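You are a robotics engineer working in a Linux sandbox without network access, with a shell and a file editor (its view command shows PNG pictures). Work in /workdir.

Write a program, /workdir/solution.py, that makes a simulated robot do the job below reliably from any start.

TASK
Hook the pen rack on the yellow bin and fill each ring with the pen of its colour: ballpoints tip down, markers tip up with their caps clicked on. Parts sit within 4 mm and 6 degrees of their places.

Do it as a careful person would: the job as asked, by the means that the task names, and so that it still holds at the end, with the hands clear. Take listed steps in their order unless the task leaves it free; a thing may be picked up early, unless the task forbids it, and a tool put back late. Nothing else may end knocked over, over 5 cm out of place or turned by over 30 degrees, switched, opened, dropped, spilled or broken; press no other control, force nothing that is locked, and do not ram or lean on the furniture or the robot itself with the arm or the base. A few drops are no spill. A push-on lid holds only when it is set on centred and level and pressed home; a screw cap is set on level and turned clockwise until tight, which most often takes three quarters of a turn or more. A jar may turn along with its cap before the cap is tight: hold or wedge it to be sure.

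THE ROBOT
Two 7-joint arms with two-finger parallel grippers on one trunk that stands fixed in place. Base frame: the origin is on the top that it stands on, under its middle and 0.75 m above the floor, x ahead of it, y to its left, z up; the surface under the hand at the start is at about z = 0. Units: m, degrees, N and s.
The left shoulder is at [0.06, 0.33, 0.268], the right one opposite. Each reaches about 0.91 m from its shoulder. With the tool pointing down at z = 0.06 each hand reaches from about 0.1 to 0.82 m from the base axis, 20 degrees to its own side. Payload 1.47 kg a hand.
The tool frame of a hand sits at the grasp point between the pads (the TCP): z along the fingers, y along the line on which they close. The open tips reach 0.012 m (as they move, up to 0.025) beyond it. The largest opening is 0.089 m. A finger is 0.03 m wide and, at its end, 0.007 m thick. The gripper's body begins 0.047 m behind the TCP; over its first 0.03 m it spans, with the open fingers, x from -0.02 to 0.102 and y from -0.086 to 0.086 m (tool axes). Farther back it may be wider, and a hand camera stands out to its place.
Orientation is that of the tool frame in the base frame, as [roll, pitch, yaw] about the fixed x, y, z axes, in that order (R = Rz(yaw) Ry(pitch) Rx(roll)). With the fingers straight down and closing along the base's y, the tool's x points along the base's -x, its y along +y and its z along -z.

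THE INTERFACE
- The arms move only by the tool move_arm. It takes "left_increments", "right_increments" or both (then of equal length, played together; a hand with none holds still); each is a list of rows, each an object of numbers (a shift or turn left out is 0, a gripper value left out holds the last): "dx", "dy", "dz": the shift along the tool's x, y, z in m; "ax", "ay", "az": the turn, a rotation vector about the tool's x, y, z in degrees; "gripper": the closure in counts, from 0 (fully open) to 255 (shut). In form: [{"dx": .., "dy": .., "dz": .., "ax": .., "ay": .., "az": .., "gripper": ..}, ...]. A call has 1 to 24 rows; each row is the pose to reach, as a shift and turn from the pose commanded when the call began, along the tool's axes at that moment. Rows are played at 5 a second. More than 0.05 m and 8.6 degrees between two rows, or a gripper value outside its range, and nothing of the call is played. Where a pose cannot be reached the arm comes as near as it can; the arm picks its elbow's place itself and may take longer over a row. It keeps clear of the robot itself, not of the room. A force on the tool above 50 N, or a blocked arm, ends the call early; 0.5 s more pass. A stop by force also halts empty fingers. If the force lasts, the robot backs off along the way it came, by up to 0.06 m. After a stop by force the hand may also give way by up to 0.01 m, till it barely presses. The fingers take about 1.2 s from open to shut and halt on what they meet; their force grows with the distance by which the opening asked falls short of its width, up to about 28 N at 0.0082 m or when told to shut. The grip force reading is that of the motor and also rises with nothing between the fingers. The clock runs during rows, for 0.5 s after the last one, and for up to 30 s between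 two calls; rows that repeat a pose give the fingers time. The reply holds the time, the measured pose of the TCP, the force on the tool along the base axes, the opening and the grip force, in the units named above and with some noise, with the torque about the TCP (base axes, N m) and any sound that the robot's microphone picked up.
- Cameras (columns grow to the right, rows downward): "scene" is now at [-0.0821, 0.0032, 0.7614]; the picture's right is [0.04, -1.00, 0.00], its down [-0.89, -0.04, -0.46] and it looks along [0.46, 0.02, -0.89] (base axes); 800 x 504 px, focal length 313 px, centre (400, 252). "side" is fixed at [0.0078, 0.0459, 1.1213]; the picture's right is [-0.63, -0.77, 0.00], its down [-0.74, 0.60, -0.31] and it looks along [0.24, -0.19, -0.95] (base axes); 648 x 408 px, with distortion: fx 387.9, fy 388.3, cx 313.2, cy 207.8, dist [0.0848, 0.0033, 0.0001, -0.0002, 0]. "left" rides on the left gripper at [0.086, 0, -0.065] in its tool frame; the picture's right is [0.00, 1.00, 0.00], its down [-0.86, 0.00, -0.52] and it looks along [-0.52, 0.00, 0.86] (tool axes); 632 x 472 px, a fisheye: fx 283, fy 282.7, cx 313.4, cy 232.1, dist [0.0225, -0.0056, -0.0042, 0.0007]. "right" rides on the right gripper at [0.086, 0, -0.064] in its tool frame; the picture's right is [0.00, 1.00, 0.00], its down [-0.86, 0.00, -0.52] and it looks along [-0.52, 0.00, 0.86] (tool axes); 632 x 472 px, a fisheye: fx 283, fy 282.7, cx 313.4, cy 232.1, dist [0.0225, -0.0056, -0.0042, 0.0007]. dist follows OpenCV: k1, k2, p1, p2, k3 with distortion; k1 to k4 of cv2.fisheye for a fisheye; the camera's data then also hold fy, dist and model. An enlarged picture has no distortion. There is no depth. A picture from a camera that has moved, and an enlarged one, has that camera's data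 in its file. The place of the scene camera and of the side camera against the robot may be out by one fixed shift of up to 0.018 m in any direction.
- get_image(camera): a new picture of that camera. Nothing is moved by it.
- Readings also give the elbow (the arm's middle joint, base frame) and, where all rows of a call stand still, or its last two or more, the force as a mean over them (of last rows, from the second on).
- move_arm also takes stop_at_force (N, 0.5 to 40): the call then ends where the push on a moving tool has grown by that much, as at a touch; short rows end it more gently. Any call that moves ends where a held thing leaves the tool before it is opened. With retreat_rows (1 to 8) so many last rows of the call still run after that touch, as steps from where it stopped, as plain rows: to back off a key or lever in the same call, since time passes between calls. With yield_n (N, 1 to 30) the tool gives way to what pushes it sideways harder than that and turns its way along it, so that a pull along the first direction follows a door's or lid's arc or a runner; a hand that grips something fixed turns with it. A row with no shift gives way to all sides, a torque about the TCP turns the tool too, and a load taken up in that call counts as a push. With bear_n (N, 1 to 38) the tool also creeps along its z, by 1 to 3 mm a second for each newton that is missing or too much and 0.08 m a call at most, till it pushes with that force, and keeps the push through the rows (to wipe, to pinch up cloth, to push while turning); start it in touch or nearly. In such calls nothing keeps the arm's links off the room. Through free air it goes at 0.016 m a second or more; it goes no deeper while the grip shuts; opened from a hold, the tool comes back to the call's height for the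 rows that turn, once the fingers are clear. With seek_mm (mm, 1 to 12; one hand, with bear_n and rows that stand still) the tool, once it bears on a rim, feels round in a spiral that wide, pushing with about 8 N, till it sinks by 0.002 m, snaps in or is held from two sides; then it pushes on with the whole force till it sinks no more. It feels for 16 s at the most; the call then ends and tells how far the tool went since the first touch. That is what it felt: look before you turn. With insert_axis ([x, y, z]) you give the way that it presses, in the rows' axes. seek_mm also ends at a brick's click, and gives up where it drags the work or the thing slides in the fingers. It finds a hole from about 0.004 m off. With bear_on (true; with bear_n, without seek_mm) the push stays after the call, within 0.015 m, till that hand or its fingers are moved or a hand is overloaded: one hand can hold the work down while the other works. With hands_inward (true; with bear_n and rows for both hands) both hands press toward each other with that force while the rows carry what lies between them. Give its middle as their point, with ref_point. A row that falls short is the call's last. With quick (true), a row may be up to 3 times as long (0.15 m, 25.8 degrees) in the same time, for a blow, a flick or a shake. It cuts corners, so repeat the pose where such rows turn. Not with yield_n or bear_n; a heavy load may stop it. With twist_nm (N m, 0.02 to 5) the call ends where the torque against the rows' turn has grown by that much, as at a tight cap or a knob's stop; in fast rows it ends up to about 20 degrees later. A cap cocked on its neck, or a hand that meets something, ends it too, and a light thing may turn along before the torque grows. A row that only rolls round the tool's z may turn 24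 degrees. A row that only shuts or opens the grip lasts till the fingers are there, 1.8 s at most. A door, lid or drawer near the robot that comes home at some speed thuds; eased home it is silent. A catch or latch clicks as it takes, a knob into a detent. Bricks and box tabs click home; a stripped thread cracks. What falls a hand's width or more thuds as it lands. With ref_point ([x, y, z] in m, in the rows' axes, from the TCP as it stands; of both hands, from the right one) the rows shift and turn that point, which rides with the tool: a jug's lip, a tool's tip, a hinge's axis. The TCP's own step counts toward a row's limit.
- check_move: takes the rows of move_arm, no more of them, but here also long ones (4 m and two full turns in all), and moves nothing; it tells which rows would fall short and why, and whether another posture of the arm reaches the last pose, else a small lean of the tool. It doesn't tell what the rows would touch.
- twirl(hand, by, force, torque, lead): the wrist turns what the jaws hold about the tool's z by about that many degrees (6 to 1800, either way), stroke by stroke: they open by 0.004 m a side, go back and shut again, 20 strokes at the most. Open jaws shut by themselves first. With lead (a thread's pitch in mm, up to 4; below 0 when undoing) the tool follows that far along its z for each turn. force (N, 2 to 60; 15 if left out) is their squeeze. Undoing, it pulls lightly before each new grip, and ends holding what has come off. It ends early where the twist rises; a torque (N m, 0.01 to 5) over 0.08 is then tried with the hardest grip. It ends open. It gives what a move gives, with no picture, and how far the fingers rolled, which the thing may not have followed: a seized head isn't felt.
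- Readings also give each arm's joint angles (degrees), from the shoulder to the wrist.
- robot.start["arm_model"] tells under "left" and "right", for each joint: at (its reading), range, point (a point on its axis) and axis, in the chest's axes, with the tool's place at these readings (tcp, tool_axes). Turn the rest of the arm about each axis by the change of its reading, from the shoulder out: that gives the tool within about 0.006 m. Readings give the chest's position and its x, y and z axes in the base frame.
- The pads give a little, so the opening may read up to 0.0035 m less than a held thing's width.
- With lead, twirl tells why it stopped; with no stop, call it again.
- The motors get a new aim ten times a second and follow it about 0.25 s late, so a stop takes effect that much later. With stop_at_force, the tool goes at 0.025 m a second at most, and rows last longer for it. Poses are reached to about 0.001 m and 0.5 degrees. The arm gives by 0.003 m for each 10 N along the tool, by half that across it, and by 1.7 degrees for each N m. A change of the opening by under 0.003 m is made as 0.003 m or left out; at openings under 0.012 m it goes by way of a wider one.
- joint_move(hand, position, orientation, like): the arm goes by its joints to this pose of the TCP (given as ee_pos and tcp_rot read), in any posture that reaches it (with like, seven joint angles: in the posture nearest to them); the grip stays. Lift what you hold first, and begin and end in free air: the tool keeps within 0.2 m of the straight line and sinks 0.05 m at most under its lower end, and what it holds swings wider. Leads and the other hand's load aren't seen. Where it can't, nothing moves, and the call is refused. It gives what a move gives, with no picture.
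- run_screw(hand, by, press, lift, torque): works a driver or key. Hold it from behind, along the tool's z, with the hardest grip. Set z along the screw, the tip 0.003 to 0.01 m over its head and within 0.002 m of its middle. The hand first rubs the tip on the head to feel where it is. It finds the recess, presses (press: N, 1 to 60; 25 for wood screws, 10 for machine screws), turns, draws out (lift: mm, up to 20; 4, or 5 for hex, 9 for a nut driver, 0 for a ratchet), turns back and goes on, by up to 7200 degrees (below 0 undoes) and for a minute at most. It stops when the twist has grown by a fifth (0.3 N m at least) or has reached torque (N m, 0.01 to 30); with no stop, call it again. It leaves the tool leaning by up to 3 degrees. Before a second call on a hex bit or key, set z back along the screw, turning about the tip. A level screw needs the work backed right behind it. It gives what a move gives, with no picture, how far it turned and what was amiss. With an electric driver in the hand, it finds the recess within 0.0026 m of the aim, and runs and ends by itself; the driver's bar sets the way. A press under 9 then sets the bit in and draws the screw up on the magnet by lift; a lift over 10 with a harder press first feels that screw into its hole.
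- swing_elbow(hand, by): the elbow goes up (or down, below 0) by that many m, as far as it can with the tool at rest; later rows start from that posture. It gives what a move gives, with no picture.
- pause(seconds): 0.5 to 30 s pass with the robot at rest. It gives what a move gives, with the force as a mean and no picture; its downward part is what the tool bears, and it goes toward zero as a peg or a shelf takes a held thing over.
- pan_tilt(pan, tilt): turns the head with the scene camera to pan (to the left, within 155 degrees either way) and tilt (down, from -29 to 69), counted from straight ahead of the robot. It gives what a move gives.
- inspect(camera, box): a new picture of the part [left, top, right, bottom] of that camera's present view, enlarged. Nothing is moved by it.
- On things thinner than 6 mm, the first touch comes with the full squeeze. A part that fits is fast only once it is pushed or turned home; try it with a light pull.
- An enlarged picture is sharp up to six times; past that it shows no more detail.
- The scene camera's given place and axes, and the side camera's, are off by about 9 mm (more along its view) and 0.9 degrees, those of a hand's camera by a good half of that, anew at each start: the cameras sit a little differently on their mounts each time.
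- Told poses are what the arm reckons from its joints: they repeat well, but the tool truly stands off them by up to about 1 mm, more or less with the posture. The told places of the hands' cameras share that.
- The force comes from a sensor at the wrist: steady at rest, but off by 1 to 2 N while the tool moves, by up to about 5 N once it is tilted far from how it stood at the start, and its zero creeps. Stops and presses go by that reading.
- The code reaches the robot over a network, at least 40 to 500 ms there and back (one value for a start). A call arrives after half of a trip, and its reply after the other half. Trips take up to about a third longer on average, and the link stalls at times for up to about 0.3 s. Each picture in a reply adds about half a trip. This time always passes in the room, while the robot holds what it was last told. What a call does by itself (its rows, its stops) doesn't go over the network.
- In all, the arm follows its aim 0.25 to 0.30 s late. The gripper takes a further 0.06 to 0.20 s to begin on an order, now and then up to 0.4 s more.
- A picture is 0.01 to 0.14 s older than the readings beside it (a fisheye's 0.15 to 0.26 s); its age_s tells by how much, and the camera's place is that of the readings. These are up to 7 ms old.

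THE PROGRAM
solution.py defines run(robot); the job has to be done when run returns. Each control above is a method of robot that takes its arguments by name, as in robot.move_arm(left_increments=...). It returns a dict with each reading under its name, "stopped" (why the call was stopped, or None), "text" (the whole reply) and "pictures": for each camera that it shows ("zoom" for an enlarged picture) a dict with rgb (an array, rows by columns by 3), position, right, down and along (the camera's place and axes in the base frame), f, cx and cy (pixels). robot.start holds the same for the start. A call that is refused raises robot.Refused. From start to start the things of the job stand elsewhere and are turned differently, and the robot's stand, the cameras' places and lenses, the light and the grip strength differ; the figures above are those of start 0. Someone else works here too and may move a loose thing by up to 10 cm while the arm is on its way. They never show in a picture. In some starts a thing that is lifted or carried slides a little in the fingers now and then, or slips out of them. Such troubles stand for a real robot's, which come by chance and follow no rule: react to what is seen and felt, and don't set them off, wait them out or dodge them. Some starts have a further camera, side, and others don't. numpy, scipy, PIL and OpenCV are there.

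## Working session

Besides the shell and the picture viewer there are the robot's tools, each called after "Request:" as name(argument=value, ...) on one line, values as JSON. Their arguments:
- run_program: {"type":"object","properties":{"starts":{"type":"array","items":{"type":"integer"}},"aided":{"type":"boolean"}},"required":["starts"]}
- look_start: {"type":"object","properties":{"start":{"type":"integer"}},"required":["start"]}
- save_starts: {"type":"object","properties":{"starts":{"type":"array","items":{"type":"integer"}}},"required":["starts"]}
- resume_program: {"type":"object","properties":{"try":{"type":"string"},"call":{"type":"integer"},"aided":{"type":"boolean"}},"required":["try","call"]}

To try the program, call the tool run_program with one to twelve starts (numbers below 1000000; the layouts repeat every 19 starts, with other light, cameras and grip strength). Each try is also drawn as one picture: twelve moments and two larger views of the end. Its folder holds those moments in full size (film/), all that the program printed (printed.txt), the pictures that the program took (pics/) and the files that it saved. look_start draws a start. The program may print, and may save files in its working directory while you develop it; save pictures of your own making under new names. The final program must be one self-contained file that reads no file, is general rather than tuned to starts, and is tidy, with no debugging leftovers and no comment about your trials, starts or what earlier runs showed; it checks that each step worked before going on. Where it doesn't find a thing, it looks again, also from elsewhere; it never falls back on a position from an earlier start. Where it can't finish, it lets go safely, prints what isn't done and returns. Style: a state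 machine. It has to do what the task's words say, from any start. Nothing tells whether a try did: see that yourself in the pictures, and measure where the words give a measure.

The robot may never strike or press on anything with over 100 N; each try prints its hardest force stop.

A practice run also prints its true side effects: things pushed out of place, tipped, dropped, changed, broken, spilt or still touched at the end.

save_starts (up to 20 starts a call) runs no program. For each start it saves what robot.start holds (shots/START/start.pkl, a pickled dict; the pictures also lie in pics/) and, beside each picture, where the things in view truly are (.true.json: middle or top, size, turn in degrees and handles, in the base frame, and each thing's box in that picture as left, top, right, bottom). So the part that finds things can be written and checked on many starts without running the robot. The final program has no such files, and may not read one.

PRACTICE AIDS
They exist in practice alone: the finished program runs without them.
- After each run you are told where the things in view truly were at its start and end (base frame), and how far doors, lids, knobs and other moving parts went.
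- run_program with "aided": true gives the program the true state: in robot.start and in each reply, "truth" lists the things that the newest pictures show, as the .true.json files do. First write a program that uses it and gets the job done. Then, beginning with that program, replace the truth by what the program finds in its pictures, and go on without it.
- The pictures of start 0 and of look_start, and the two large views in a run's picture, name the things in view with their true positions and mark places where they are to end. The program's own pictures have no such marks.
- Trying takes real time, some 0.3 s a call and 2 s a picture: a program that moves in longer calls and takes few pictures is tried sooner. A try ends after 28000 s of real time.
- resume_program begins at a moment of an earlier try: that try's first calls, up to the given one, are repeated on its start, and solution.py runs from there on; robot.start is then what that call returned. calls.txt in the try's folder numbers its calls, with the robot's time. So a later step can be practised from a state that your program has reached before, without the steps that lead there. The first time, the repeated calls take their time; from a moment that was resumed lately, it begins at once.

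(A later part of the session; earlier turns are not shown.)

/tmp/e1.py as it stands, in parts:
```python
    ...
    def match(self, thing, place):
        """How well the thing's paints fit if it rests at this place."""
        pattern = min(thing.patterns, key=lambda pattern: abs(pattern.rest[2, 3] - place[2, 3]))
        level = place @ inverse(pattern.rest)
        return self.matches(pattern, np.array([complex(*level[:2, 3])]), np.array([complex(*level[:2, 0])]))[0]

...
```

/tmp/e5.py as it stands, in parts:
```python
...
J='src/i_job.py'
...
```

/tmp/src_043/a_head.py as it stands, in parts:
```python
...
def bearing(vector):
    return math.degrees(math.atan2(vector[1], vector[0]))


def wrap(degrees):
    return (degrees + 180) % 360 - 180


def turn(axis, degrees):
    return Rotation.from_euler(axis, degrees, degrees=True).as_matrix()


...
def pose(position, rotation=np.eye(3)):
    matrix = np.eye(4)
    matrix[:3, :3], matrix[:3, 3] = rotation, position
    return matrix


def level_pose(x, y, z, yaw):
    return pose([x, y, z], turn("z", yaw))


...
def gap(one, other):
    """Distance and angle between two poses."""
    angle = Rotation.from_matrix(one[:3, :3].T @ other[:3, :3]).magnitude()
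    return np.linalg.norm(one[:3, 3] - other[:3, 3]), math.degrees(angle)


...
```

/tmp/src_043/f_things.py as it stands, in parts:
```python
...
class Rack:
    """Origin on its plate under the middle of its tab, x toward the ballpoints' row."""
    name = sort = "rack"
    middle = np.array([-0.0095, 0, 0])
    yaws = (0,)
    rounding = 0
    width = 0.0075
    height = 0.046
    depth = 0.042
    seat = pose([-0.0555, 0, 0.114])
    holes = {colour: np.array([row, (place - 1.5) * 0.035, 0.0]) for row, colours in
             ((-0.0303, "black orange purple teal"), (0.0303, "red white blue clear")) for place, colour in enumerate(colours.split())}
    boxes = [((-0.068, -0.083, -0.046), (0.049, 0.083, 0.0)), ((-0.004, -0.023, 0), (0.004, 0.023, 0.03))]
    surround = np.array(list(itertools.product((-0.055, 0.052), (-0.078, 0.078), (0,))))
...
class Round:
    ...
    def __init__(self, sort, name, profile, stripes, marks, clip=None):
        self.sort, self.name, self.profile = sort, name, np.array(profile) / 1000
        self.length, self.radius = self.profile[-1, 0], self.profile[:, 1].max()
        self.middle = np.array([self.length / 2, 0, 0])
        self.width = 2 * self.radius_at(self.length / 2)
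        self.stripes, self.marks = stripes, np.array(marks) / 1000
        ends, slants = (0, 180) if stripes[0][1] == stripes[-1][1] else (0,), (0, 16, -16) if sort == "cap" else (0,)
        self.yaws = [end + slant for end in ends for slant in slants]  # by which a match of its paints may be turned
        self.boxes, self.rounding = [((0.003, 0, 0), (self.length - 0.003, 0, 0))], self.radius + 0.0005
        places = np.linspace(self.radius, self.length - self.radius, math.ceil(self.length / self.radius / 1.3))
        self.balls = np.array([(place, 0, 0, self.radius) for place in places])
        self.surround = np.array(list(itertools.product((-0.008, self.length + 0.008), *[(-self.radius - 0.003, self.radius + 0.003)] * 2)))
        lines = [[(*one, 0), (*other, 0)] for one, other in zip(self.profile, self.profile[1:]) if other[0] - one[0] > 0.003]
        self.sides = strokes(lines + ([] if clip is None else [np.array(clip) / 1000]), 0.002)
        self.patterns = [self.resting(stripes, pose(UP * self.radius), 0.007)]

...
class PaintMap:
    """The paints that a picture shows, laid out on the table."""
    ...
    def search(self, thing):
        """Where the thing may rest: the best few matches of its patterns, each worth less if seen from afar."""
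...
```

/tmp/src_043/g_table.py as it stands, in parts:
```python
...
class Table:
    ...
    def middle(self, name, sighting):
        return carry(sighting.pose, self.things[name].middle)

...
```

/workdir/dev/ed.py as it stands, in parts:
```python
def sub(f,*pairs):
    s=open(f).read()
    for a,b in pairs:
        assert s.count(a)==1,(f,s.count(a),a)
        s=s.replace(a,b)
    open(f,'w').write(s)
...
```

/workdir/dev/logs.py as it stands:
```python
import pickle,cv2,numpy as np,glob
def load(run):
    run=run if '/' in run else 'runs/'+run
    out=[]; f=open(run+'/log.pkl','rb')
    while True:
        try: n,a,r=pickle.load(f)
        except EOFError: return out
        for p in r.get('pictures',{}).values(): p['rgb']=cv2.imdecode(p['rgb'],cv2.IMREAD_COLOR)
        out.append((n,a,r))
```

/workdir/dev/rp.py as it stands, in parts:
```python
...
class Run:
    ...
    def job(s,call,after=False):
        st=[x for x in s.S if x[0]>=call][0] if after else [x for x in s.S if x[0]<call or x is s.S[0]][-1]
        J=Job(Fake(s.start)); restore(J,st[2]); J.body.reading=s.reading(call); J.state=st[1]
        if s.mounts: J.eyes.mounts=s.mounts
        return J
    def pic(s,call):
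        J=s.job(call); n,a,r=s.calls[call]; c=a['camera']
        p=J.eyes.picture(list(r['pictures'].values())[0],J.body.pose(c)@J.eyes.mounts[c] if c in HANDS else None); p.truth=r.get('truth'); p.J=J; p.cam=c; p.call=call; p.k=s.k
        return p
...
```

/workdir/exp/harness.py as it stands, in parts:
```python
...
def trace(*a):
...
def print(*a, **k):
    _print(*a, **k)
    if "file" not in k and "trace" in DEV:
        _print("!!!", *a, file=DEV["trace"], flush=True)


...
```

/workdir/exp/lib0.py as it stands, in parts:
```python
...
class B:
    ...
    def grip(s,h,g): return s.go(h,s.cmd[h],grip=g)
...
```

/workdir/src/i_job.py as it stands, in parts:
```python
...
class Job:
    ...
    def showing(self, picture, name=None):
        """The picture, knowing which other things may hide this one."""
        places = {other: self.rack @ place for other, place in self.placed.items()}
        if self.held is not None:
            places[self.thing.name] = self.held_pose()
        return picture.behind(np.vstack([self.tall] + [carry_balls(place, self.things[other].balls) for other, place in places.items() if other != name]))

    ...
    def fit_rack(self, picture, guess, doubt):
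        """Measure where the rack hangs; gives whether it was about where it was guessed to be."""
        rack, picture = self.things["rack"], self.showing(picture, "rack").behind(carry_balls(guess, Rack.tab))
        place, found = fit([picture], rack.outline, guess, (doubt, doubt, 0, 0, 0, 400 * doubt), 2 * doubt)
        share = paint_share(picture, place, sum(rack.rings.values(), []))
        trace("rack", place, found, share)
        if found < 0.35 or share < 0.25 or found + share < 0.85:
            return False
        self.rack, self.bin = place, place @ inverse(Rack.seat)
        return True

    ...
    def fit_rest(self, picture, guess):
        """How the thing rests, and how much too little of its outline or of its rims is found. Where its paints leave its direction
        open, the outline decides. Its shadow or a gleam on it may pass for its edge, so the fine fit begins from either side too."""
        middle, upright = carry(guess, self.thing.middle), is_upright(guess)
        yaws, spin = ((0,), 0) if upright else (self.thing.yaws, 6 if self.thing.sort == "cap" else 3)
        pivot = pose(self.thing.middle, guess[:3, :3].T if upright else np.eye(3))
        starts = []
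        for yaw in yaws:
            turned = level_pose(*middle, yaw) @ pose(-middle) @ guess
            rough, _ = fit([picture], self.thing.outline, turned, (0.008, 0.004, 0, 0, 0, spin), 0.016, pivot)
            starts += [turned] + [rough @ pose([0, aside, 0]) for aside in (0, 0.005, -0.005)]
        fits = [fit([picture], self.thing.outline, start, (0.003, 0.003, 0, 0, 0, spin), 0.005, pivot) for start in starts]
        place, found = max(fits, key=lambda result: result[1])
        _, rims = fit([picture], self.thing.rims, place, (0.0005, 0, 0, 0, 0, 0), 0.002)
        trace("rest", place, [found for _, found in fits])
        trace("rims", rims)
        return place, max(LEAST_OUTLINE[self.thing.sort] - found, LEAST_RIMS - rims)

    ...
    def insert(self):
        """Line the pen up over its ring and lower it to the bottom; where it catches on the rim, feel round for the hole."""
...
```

```bash
cd /workdir; cat > /tmp/a3.py <<'EOF'
import sys; sys.path.insert(0,'dev')
from rp import *
import re
fs=[]
for d in sorted(glob.glob('runs/03[89]_*')+glob.glob('runs/04*')):
    if not os.path.exists(d+'/trace.txt'): continue
    st=None;k=0
    for l in open(d+'/trace.txt'):
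        p=l.split()
        if not p: continue
        if p[0]=='---': st=p[4]; k=0; nm=p[5]
        elif p[1]=='rack' and st:
            m=re.match(r'\s*(\d+) rack <\[(.*?)\] rv\[(.*?)\].*> (\S+) (\S+)',l)
            if m and k==0: fs.append((float(m[4]),float(m[5]),d[5:],m[1],st,nm))
            k+=1
print(len(fs)); 
for f in sorted(fs)[:15]: print(f)
for d in sorted(glob.glob('runs/03[89]_*')+glob.glob('runs/04*')):
    if not os.path.exists(d+'/trace.txt'): continue
    cur=None; out=[]
    for l in open(d+'/trace.txt'):
        p=l.split()
        if not p: continue
        if p[0]=='---':
            cur=dict(n=int(p[1]),d=[],h=[],hand=p[-1]) if p[4]=='insert' and p[5]=='black' else None
            if cur: out.append(cur)
        elif cur and p[1]=='depth': cur['d'].append(np.array(re.search(r'\[(.*)\]',l)[1].split(),float))
        elif cur and p[1]=='hold': cur['h'].append(l.split('hold')[1].strip())
    for c in out:
        if not c['d']: continue
        try: R=Run(os.path.basename(d)); J=R.job(c['n']+1)
        except Exception as e: continue
        T=turn('z',-J.azimuth); lean=math.degrees(math.asin(np.clip(J.held[2,0],-1,1)))
        print(d[5:],c['hand'],'az %4.0f'%wrap(J.azimuth-bearing(J.rack[:3,0])),'grip',J.grip.kind,'RIM' if c['d'][0][2]<0.008 else '   ',(T@-c['d'][0]*1000).round(1),(T@-c['d'][-1]*1000).round(1),c['h'][0][:48], '|', c['h'][1][:40] if len(c['h'])>1 else '')
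EOF
python3 /tmp/a3.py
```

```text
1154
(0.3736, 0.0435, '041_start327', '149', 'insert', 'orange')
(0.3944, 0.183, '041_start327', '159', 'insert', 'orange')
(0.4401, 0.2667, '038_start303', '464', 'relocate', 'clear')
(0.486, 0.3204, '041_start329', '532', 'insert', 'red')
(0.5256, 0.9189, '041_start328', '599', 'relocate', 'clear')
(0.5478, 0.9254, '041_start328', '536', 'relocate', 'clear')
(0.5621, 0.9762, '038_start303', '602', 'relocate', 'clear')
(0.5702, 0.7545, '042_start347', '361', 'insert', 'blue')
(0.598, 0.7167, '042_start340', '129', 'insert', 'teal')
(0.6098, 0.9125, '042_start337', '313', 'insert', 'white')
(0.619, 0.9125, '039_start318', '385', 'insert', 'white')
(0.6212, 0.775, '042_start338', '351', 'insert', 'blue')
(0.625, 0.8889, '038_start306', '353', 'insert', 'blue')
(0.6281, 0.6015, '041_start331', '296', 'insert', 'blue')
(0.634, 0.8455, '041_start328', '699', 'insert', 'clear')
038_start301 right az   30 grip 12     [  0.6   0.4 -41.9] [  0.6   0.4 -41.9] <[-0.  -0.1  1. ] rv[ 0.  -0.2 -0. ] yaw-0.0> [0 | 
038_start302 right az  165 grip 12     [ -0.3  -0.4 -42.3] [ -0.3  -0.4 -42.3] <[0.7 0.2 0.8] rv[-0.  -0.5 -0.1] yaw-0.1> [0.85 | 
038_start303 left az  141 grip 0 RIM [-0.6  0.6  0.4] [  2.9   2.8 -41.8] <[-1.6  0.1  0.7] rv[ 0.   0.2 -0.3] yaw-0.3> [0 | 
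038_start305 right az  -79 grip 0     [  0.5  -0.8 -41.9] [  0.5  -0.8 -41.9] <[-0.3  0.3  0.8] rv[0.  0.  0.2] yaw0.2> [0.792 | 
038_start306 left az  150 grip 0     [  0.6  -0.4 -41.9] [  0.6  -0.4 -41.9] <[-0.4  0.3  0.8] rv[-0.1 -0.   0. ] yaw0.0> [0. | 
038_start307 right az   30 grip 12     [  0.2  -0.2 -42.9] [  0.2  -0.2 -42.9] <[-0.6  0.1  1. ] rv[ 0.  -0.3  0.1] yaw0.1> [0. | 
038_start308 right az  -79 grip 0     [ -0.6  -0.2 -41.7] [ -0.6  -0.2 -41.7] <[-0.2 -0.   1. ] rv[ 0.  -0.2 -0.2] yaw-0.2> [0 | 
038_start309 left az -169 grip 0     [  0.1   0.4 -41.4] [  0.1   0.4 -41.4] <[-1.2  0.2  0.6] rv[0.  0.1 0.1] yaw0.1> [0.848 | 
038_start310 left az  141 grip 0     [  0.2  -0.5 -41.8] [  0.2  -0.5 -41.8] <[0.  0.3 0.9] rv[-0.  -0.3 -0.3] yaw-0.3> [0.82 | 
039_start312 left az -150 grip 0     [  1.2   0.3 -41.7] [  1.2   0.3 -41.7] <[-0.4  0.1  0.9] rv[-0.  -0.1 -0.1] yaw-0.1> [0 | 
039_start313 right az   30 grip 12 RIM [ 1.4 -0.4 -0.4] [ -0.7   0.5 -42.5] <[-0.8  0.1  1. ] rv[ 0.  -0.1  0.3] yaw0.3> [0. | 
039_start314 left az  150 grip 0     [  1.3   0.4 -41.8] [  1.3   0.4 -41.8] <[-1.   0.2  0.8] rv[ 0.  -0.  -0.1] yaw-0.1> [0 | 
039_start315 right az -124 grip 0 RIM [ 0.4 -0.6  0.8] [ -1.7   0.3 -41.3] <[-0.2  0.1  0.7] rv[0.  0.1 0.1] yaw0.1> [0.791 | 
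039_start316 left az  150 grip 0 RIM [-0.1  0.   0.7] [  2.1  -0.7 -41.6] <[-0.2  0.1  1.2] rv[-0.  -0.2 -0. ] yaw-0.0> [0 | 
039_start317 right az -120 grip 0 RIM [0.5 0.7 0.1] [  1.9  -1.3 -42.3] <[0.2 0.1 1.2] rv[ 0.  -0.2 -0. ] yaw-0.0> [0.87 | 
039_start318 left az  146 grip 0     [  1.    0.7 -42. ] [  1.    0.7 -42. ] <[-0.1  0.3  1. ] rv[-0.  -0.3 -0. ] yaw-0.0> [0 | 
039_start319 left az  150 grip 0     [  0.6  -0.1 -41.3] [  0.6  -0.1 -41.3] <[-1.2  0.2  1.6] rv[-0.   0.7 -0.1] yaw-0.1> [0 | 
039_start320 left az  156 grip 0     [  1.2   0.1 -41.3] [  1.2   0.1 -41.3] <[-1.4  0.2  0.6] rv[-0.   0.3 -0. ] yaw-0.0> [0 | 
039_start321 right az  -79 grip 12     [  0.3   0.6 -42.8] [  0.3   0.6 -42.8] <[-0.3  0.3  1.1] rv[ 0.1 -0.2  0.4] yaw0.4> [0. | 
039_start322 right az   -9 grip 12 RIM [ 1.5 -0.1  0.1] [ -1.3  -0.8 -42.6] <[-0.6  0.2  0.6] rv[-0.1 -0.1 -0.2] yaw-0.2> [0 | 
039_start323 right az   30 grip 12     [  0.8  -0.4 -42.3] [  0.8  -0.4 -42.3] <[0.9 0.1 1.1] rv[ 0.1 -0.7  0.3] yaw0.3> [0.872 | 
041_start324 left az  126 grip 0     [  1.4  -0.  -41.9] [  1.4  -0.  -41.9] <[-0.3  0.1  0.8] rv[-0.  -0.1 -0.2] yaw-0.2> [0 | 
041_start325 left az  150 grip 0     [  0.5  -0.9 -41.8] [  0.5  -0.9 -41.8] <[-1.4  0.1  0.9] rv[ 0.   0.1 -0. ] yaw-0.0> [0 | 
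041_start326 right az   30 grip 12     [  1.    0.6 -42.7] [  1.    0.6 -42.7] <[-0.6  0.1  1.1] rv[ 0.1 -0.1  0.4] yaw0.4> [0. | 
041_start327 right az -124 grip 0     [  1.2  -0.3 -41.7] [  1.2  -0.3 -41.7] <[-0.3  0.1  1. ] rv[-0.  -0.2 -0.2] yaw-0.2> [0 | 
041_start328 left az  176 grip 0     [  1.   -0.3 -41.9] [  1.   -0.3 -41.9] <[-0.1  0.2  1. ] rv[ 0.  -0.1 -0.4] yaw-0.4> [0 | 
041_start329 left az  150 grip 0     [  0.6  -0.  -41.3] [  0.6  -0.  -41.3] <[-1.   0.2  0.6] rv[ 0.  -0.1  0.2] yaw0.2> [0. | 
041_start330 left az  161 grip 0     [  1.    0.  -41.7] [  1.    0.  -41.7] <[-3.2  0.2  1.6] rv[0.  0.1 0.2] yaw0.2> [0.814 | 
041_start331 left az -144 grip 0     [  1.3   0.  -41.6] [  1.3   0.  -41.6] <[-1.1  0.1  0.7] rv[ 0.   0.1 -0. ] yaw-0.0> [0 | 
041_start332 right az   30 grip 12     [  0.4   0.3 -42.2] [  0.4   0.3 -42.2] <[-0.7  0.   1.2] rv[0.  0.2 0.2] yaw0.2> [0.813 | 
041_start333 left az  135 grip 0 RIM [ 1.  -1.3  0.1] [ -0.3   0.7 -41.9] <[0.6 0.3 0.8] rv[-0.  -0.4  0.4] yaw0.4> [0.827 | 
041_start334 right az -129 grip 0     [  0.8  -0.8 -41.3] [  0.8  -0.8 -41.3] <[-1.5 -0.   0.5] rv[-0.   0.1 -0.3] yaw-0.3> [0 | 
041_start335 left az  141 grip 0     [  0.8   0.5 -41.9] [  0.8   0.5 -41.9] <[-0.3  0.1  0.8] rv[ 0.  -0.2 -0.1] yaw-0.1> [0 | 
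042_start336 left az  135 grip 0 RIM [ 1.2 -0.5 -0.2] [  1.1   1.5 -41.3] <[-0.4  0.1  1.1] rv[ 0.  -0.2  0.3] yaw0.3> [0. | <[-0.   0.2  0. ] rv[0.  0.1 0.1] yaw0.1
042_start337 left az  146 grip 0     [  1.2  -0.4 -42.2] [  1.2  -0.4 -42.2] <[0.2 0.2 0.9] rv[-0.  -0.3 -0.1] yaw-0.1> [0.83 | <[-0.1 -0.1  0. ] rv[0.  0.3 0.2] yaw0.2
042_start338 left az  146 grip 0 RIM [ 1.1 -0.5  0.9] [ -0.2   1.6 -41.1] <[-1.4  0.3  0.6] rv[-0.   0.2  0.2] yaw0.2> [0. | <[ 0.1 -0.1 -0.1] rv[0.  0.1 0.3] yaw0.3
042_start339 left az  141 grip 0     [  1.3  -0.7 -41.7] [  1.3  -0.7 -41.7] <[0.  0.1 0.8] rv[ 0.  -0.4 -0.5] yaw-0.5> [0.89 | <[-0.   0.  -0.1] rv[-0.   0.2  0. ] yaw
042_start340 right az  176 grip 12     [  0.8  -0.7 -41.8] [  0.8  -0.7 -41.8] <[-0.1  0.1  0.4] rv[-0.1 -0.3 -0.1] yaw-0.1> [0 | <[-0.1 -0.  -0.1] rv[0.1 0.4 0.2] yaw0.2
042_start341 left az  156 grip 0     [  0.4  -0.2 -42.2] [  0.4  -0.2 -42.2] <[0.6 0.1 0.2] rv[-0.  -0.4 -0.1] yaw-0.1> [0.81 | <[-0.1 -0.2  0.1] rv[0.  0.1 0.1] yaw0.1
042_start342 left az  126 grip 0     [  0.3   0.  -41.8] [  0.3   0.  -41.8] <[-0.7  0.2  0.7] rv[-0.   0.1  0.4] yaw0.4> [0. | <[ 1.5  0.1 -1.1] rv[ 0.   0.5 -0. ] yaw
042_start343 right az -124 grip 0     [  0.5  -0.3 -40.9] [  0.5  -0.3 -40.9] <[-0.4  0.2  0.9] rv[-0.   0.1  0.4] yaw0.4> [0. | <[ 0.2  0.  -0.2] rv[-0.   0.3 -0.1] yaw
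042_start344 left az  165 grip 0 RIM [ 1.2 -0.4  0. ] [ -0.4  -1.1 -41.8] <[0.3 0.  0.9] rv[ 0.  -0.4  0.1] yaw0.1> [0.815 | <[0.2 0.1 0. ] rv[-0.   0.   0.2] yaw0.2
042_start345 right az   30 grip 12 RIM [ 1.4 -0.4 -0.3] [ -0.9  -0.6 -42.4] <[ 0.7 -0.   1.1] rv[-0.  -0.5 -0.1] yaw-0.1> [0 | <[-0.2 -0.   0.1] rv[0.1 0.2 0.2] yaw0.2
042_start346 right az -120 grip 0     [  1.3   0.2 -42.4] [  1.3   0.2 -42.4] <[0.3 0.2 1.1] rv[ 0.  -0.3  0.6] yaw0.6> [0.863 | <[ 0.3 -0.1 -0.2] rv[ 0.   0.2 -0.1] yaw
042_start347 left az -154 grip 0 RIM [1.3 0.6 0.2] [ -0.1   1.2 -41.8] <[0.3 0.  1.2] rv[ 0.   0.  -0.4] yaw-0.4> [0.82 | <[ 0.4  0.  -0.2] rv[-0.   0.1 -0.1] yaw
043_start348 right az   30 grip 12 RIM [ 0.4 -0.3 -0.2] [ 2.4 -3.2  0.5] <[0.6 0.  2.2] rv[0.1 0.4 0.3] yaw0.3> [0.8253 0 | <[0.1 0.  0.1] rv[0.  0.1 0. ] yaw0.0> [
043_start348 right az   -0 grip 12     [  0.5   0.5 -42.5] [  0.5   0.5 -42.5] <[0.3 0.2 0.3] rv[-0.  -1.7 -0.2] yaw-0.2> [0.80 | <[-0.2 -0.1  0.1] rv[0.  0.2 0.3] yaw0.3
043_start349 left az  146 grip 0     [  0.7   0.4 -41.9] [  0.7   0.4 -41.9] <[-0.5  0.1  0.7] rv[-0.  -0.3 -0.1] yaw-0.1> [0 | <[-0.3 -0.   0.1] rv[0.  0.3 0.3] yaw0.3
043_start351 right az   30 grip 12 RIM [ 1.6  0.5 -0.2] [  3.4   2.  -42.5] <[-0.5  0.1  1.3] rv[-0.  -0.1  0.1] yaw0.1> [0. | <[0. 0. 0.] rv[0.  0.2 0. ] yaw0.0> [0.6
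043_start352 left az  146 grip 12     [  0.7  -0.2 -42.6] [  0.7  -0.2 -42.6] <[-0.1  0.1  0.6] rv[-0.1 -0.2 -0.3] yaw-0.3> [0 | <[ 0.  -0.1 -0. ] rv[0.  0.2 0.1] yaw0.1
043_start353 left az  146 grip 0     [  0.9  -0.  -41.6] [  0.9  -0.  -41.6] <[-0.9  0.3  1.1] rv[0.  0.1 0. ] yaw0.0> [0.837 | <[-0.2 -0.1  0.2] rv[-0.   0.1  0.1] yaw
043_start354 left az  150 grip 0 RIM [ 1.2 -0.5  0.3] [  2.4   2.  -42. ] <[0.3 0.3 1. ] rv[-0.  -0.2  0.2] yaw0.2> [0.807 | <[-0.1 -0.   0.2] rv[-0.   0.2  0.1] yaw
043_start355 left az  135 grip 0     [  0.1  -0.1 -37.7] [  0.1  -0.1 -37.7] <[-0.7  0.2  1.2] rv[ 0.  -0.1 -0. ] yaw-0.0> [0 | <[-1.3  0.  -1.4] rv[-0.   0.4  0.1] yaw
043_start356 left az  150 grip 0     [  0.8  -0.  -41.6] [  0.8  -0.  -41.6] <[-1.2  0.1  0.9] rv[-0.   0.1 -0.3] yaw-0.3> [0 | <[-0.1  0.1  0.1] rv[-0.   0.2  0.2] yaw
043_start357 left az  150 grip 0     [  0.4  -0.3 -41.7] [  0.4  -0.3 -41.7] <[-1.3  0.2  0.8] rv[ 0.   0.2 -0.1] yaw-0.1> [0 | <[-0.1  0.1  0.1] rv[-0.   0.2  0.3] yaw
043_start358 left az  146 grip 0     [  0.9  -0.3 -41.8] [  0.9  -0.3 -41.8] <[-0.5  0.2  0.7] rv[ 0.  -0.1  0. ] yaw0.0> [0. | <[ 0.1 -0.1 -0.1] rv[0.  0.2 0.1] yaw0.1
043_start359 right az  -79 grip 12     [  0.9   0.4 -42.6] [  0.9   0.4 -42.6] <[-2.7  0.3  2.1] rv[-0.1 -0.1 -0.4] yaw-0.4> [0 | <[-0.  -0.  -0.2] rv[0.  0.2 0. ] yaw0.0
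```

```bash
cd /workdir; cat > /tmp/e.py <<'EOF'
import sys; sys.path.insert(0,'dev')
from ed import *
sub('src/i_job.py',
("""        if found < 0.35 or share < 0.25 or found + share < 0.85:
""","""        if share < 0.25 or found + share / 4 < 0.6:
"""))
EOF
python3 /tmp/e.py; timeout 560 python3 dev/recs.py; python3 - <<'EOF'
import pickle
R=pickle.load(open('/tmp/recs.pkl','rb'))
print(len(R))
for r in R:
    if r['true'] and r['lack']>0 and r['run']>='038': print(r['run'],r['call'],r['name'],r['found'],r['lack'])
EOF
```

```text
rack 91 true low [0.93 0.94 0.94 0.94 0.94 0.95 0.95] med 0.97 | other 4 [0.94 0.97 0.97 0.98]
black 94 true low [0.74 0.74 0.76 0.78 0.78 0.78 0.78] med 0.87 | other 0 []
teal 101 true low [0.74 0.81 0.82 0.83 0.84 0.85 0.85] med 0.92 | other 0 []
orange 92 true low [0.74 0.77 0.78 0.81 0.82 0.82 0.84] med 0.92 | other 0 []
purple 86 true low [0.41 0.61 0.72 0.74 0.74 0.79 0.79] med 0.85 | other 15 [0.39 0.39 0.41 0.78 0.8  0.81 0.81 0.82]
orange cap 89 true low [0.58 0.97 0.97 0.97 0.98 0.98 0.98] med 1.0 | other 27 [0.83 0.83 0.85 0.85 0.85 0.85 0.87 0.87]
purple cap 85 true low [0.93 0.93 0.95 0.97 0.97 0.97 0.97] med 1.0 | other 17 [0.62 0.62 0.67 1.   1.   1.   1.   1.  ]
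red 92 true low [0.58 0.65 0.65 0.66 0.68 0.68 0.68] med 0.74 | other 0 []
white 89 true low [0.64 0.69 0.7  0.74 0.75 0.75 0.76] med 0.85 | other 0 []
blue 99 true low [0.47 0.47 0.52 0.61 0.62 0.63 0.63] med 0.71 | other 0 []
clear 176 true low [0.52 0.53 0.54 0.55 0.55 0.57 0.57] med 0.7 | other 38 [0.53 0.54 0.55 0.55 0.57 0.6  0.61 0.69]
1195
041_start328 362 clear 0.5388 0.0312
041_start328 367 clear 0.516 0.014
041_start328 679 clear 0.5525 0.0175
041_start333 474 clear 0.5662 0.0038
042_start342 230 orange cap 0.5833 0.3889
043_start352 212 purple 0.4078 0.2722
```

```bash
cd /workdir; cat > /tmp/e.py <<'EOF'
import sys; sys.path.insert(0,'dev')
from ed import *
sub('src/f_things.py',
("""    yaws = (0,)
""","""    errors = [(0, 0)]
"""),
("""        ends, slants = (0, 180) if stripes[0][1] == stripes[-1][1] else (0,), (0, 16, -16) if sort == "cap" else (0,)
        self.yaws = [end + slant for end in ends for slant in slants]  # by which a match of its paints may be turned
""","""        # A match of its paints may be turned and shifted along it by so much.
        errors = [(0, 0)] + {"cap": [(16, 0), (-16, 0)], "marker": [(0, 0.009), (0, -0.009)], "ballpoint": []}[sort]
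        self.errors = errors + [(yaw + 180, along) for yaw, along in errors if stripes[0][1] == stripes[-1][1]]
"""))
sub('src/i_job.py',
("""        yaws, spin = ((0,), 0) if upright else (self.thing.yaws, 6 if self.thing.sort == "cap" else 3)
""","""        errors, spin = ([(0, 0)], 0) if upright else (self.thing.errors, 6 if self.thing.sort == "cap" else 3)
"""),
("""        for yaw in yaws:
            turned = level_pose(*middle, yaw) @ pose(-middle) @ guess
""","""        for yaw, along in errors:
            turned = level_pose(*middle, yaw) @ pose(-middle) @ guess @ pose([along, 0, 0])
"""))
EOF
python3 /tmp/e.py; cat > /tmp/a4.py <<'EOF'
import sys,time; sys.path.insert(0,'dev')
from rp import *
import lib
recs=pickle.load(open('/tmp/recs.pkl','rb'))
runs={}
for r in recs:
    if r['name'] in('black','teal','orange','purple') and r['run']>='042': runs.setdefault(r['run'],[]).append(r)
for run,rs in runs.items():
    R=Run(run); out=[]
    for r in rs:
        cs=[c for c in R.calls if c<=r['call'] and R.calls[c][0] in('get_image','inspect')][-2:]
        p,z=R.pic(cs[0]),R.pic(cs[1]); J=p.J; th=J.thing=J.things[r['name']]; mid=J.table.middle(th.name,J.sighting)
        near=[s for s in PaintMap(p).search(th) if np.linalg.norm(J.table.middle(th.name,s)-mid)<0.04 and s.match>0.5]
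        if not near: continue
        t=time.time(); pl,lack=min((J.fit_rest(J.showing(z),s.pose) for s in near),key=lambda x:x[1]); d,a=gap(pl,r['pose'])
        out.append(f"{th.name[:3]}{'T' if r['true'] else 'F'} {r['lack']:.2f}>{lack:.2f} d{d*1000:.1f} a{a:.0f} {time.time()-t:.1f}s")
    print(run,' | '.join(out),flush=True)
EOF
timeout 570 python3 /tmp/a4.py
```

```text
042_start336 blaT -0.17>-0.19 d0.1 a0 2.5s | teaT -0.22>-0.22 d0.1 a0 2.5s | oraT -0.23>-0.21 d0.1 a0 1.1s | purT -0.15>-0.15 d0.0 a0 1.2s
042_start337 blaT -0.20>-0.20 d0.1 a0 2.4s | teaT -0.24>-0.24 d0.1 a0 2.4s | oraT -0.29>-0.28 d0.0 a0 1.2s | purT -0.16>-0.16 d0.0 a0 1.2s
042_start338 blaT -0.19>-0.20 d0.1 a0 2.3s | teaT -0.24>-0.25 d0.1 a0 2.4s | oraT -0.24>-0.25 d0.1 a0 1.1s | purT -0.28>-0.28 d0.1 a0 2.1s
042_start339 blaT -0.21>-0.20 d0.1 a0 2.2s | teaT -0.25>-0.25 d0.1 a0 2.2s | oraT -0.16>-0.17 d0.1 a0 1.1s | purT -0.17>-0.17 d0.0 a0 1.1s
042_start340 blaT -0.20>-0.20 d0.1 a0 2.1s | teaT -0.24>-0.25 d0.1 a0 2.3s | teaT -0.18>-0.20 d0.1 a0 2.2s | oraT -0.10>-0.12 d0.0 a0 1.3s | purF 0.29>0.29 d0.1 a0 1.2s | purT -0.18>-0.19 d0.0 a0 1.2s
042_start341 blaT -0.23>-0.24 d0.1 a0 2.3s | teaT -0.24>-0.24 d0.1 a0 2.3s | oraT -0.25>-0.26 d0.0 a0 1.2s | purT -0.29>-0.29 d0.1 a0 1.2s
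042_start342 blaT -0.06>-0.07 d0.1 a0 2.3s | teaT -0.28>-0.28 d0.1 a0 2.3s | oraT -0.30>-0.30 d0.0 a0 1.2s | purT -0.20>-0.20 d0.0 a0 1.2s
042_start343 blaT -0.16>-0.16 d0.1 a0 2.3s | teaT -0.26>-0.27 d0.1 a0 2.2s | oraT -0.26>-0.26 d0.0 a0 1.2s | purT -0.19>-0.19 d0.1 a0 1.2s
042_start344 blaT -0.20>-0.19 d0.1 a0 2.2s | teaT -0.23>-0.24 d0.1 a0 2.2s | oraT -0.25>-0.24 d0.0 a0 1.2s | purT -0.18>-0.19 d0.1 a0 1.2s
042_start345 blaT -0.19>-0.19 d0.1 a0 2.3s | teaT -0.30>-0.30 d0.1 a0 2.5s | oraT -0.23>-0.23 d0.1 a0 1.1s | purT -0.12>-0.12 d0.1 a0 1.3s
042_start346 blaT -0.15>-0.16 d0.1 a0 2.2s | teaT -0.24>-0.24 d0.1 a0 2.2s | oraT -0.17>-0.19 d0.0 a0 1.2s | purT -0.17>-0.17 d0.1 a0 1.3s
042_start347 blaT -0.21>-0.20 d0.1 a0 2.3s | teaT -0.28>-0.27 d0.1 a0 2.4s | oraT -0.30>-0.30 d0.0 a0 1.2s | purT -0.17>-0.16 d0.0 a0 1.2s
043_start348 blaT -0.23>-0.22 d0.1 a0 2.3s | blaT -0.24>-0.25 d0.1 a0 2.4s | teaT -0.28>-0.29 d0.1 a0 2.6s | oraT -0.29>-0.30 d0.1 a0 1.1s | purT -0.16>-0.13 d0.1 a0 1.2s
043_start349 blaT -0.25>-0.24 d0.1 a0 2.3s | teaT -0.28>-0.29 d0.1 a0 2.3s | teaT -0.23>-0.24 d0.1 a0 2.5s | oraT -0.25>-0.24 d0.0 a0 1.2s | purT -0.14>-0.15 d0.0 a0 1.2s
043_start351 blaT -0.12>-0.12 d0.1 a0 2.3s | teaT -0.17>-0.17 d0.1 a0 2.4s | teaT -0.19>-0.17 d0.1 a0 2.4s | oraT -0.24>-0.25 d0.1 a0 1.3s | purT -0.20>-0.21 d0.1 a0 1.2s
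043_start352 blaT -0.12>-0.12 d0.1 a0 2.2s | teaT -0.23>-0.23 d0.1 a0 2.3s | oraT -0.30>-0.30 d0.1 a0 1.2s | oraT -0.23>-0.23 d0.1 a0 1.2s | purT 0.27>-0.10 d19.1 a2 1.2s | purF 0.35>0.36 d0.0 a0 1.2s | purF 0.46>0.40 d25.7 a0 1.0s | purT -0.17>-0.15 d0.0 a0 1.2s
043_start353 blaT -0.14>-0.13 d0.1 a0 2.2s | teaT -0.26>-0.26 d0.1 a0 2.2s | oraT -0.30>-0.30 d0.1 a0 1.2s | purT -0.18>-0.18 d0.0 a0 1.2s
043_start354 blaT -0.17>-0.17 d0.1 a0 2.4s | teaT -0.21>-0.20 d0.1 a0 2.4s | oraT -0.17>-0.21 d0.1 a0 1.2s | oraT -0.23>-0.22 d0.0 a0 1.1s | purT -0.17>-0.16 d0.1 a0 1.3s
043_start355 blaT -0.15>-0.15 d0.1 a0 2.3s | teaT -0.30>-0.30 d0.1 a0 2.4s | oraT -0.19>-0.19 d0.1 a0 1.3s | purT -0.14>-0.14 d0.1 a0 1.2s
043_start356 blaT -0.06>-0.07 d0.1 a0 2.5s | teaT -0.31>-0.31 d0.1 a0 2.4s | oraT -0.30>-0.29 d0.1 a0 1.4s | purT -0.16>-0.19 d0.1 a0 1.1s
043_start357 blaT -0.13>-0.13 d0.1 a0 2.4s | teaT -0.30>-0.31 d0.1 a0 2.3s | oraT -0.17>-0.17 d0.1 a0 1.2s | purT -0.25>-0.26 d0.1 a0 2.4s
043_start358 blaT -0.20>-0.21 d0.1 a0 2.3s | teaT -0.31>-0.31 d0.1 a0 2.3s | oraT -0.28>-0.28 d0.0 a0 1.3s | purT -0.18>-0.18 d0.1 a0 1.2s
043_start359 blaT -0.16>-0.16 d0.1 a0 2.3s | teaT -0.14>-0.12 d0.1 a0 2.3s | teaT -0.26>-0.28 d0.1 a0 2.4s | oraT -0.22>-0.23 d0.1 a0 1.2s | purF 0.32>0.30 d0.1 a0 1.2s | purT -0.16>-0.18 d0.1 a0 1.2s
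```

```bash
cd /workdir; python3 dev/final.py; python3 dev/build.py
```

```text
1957 lines
```

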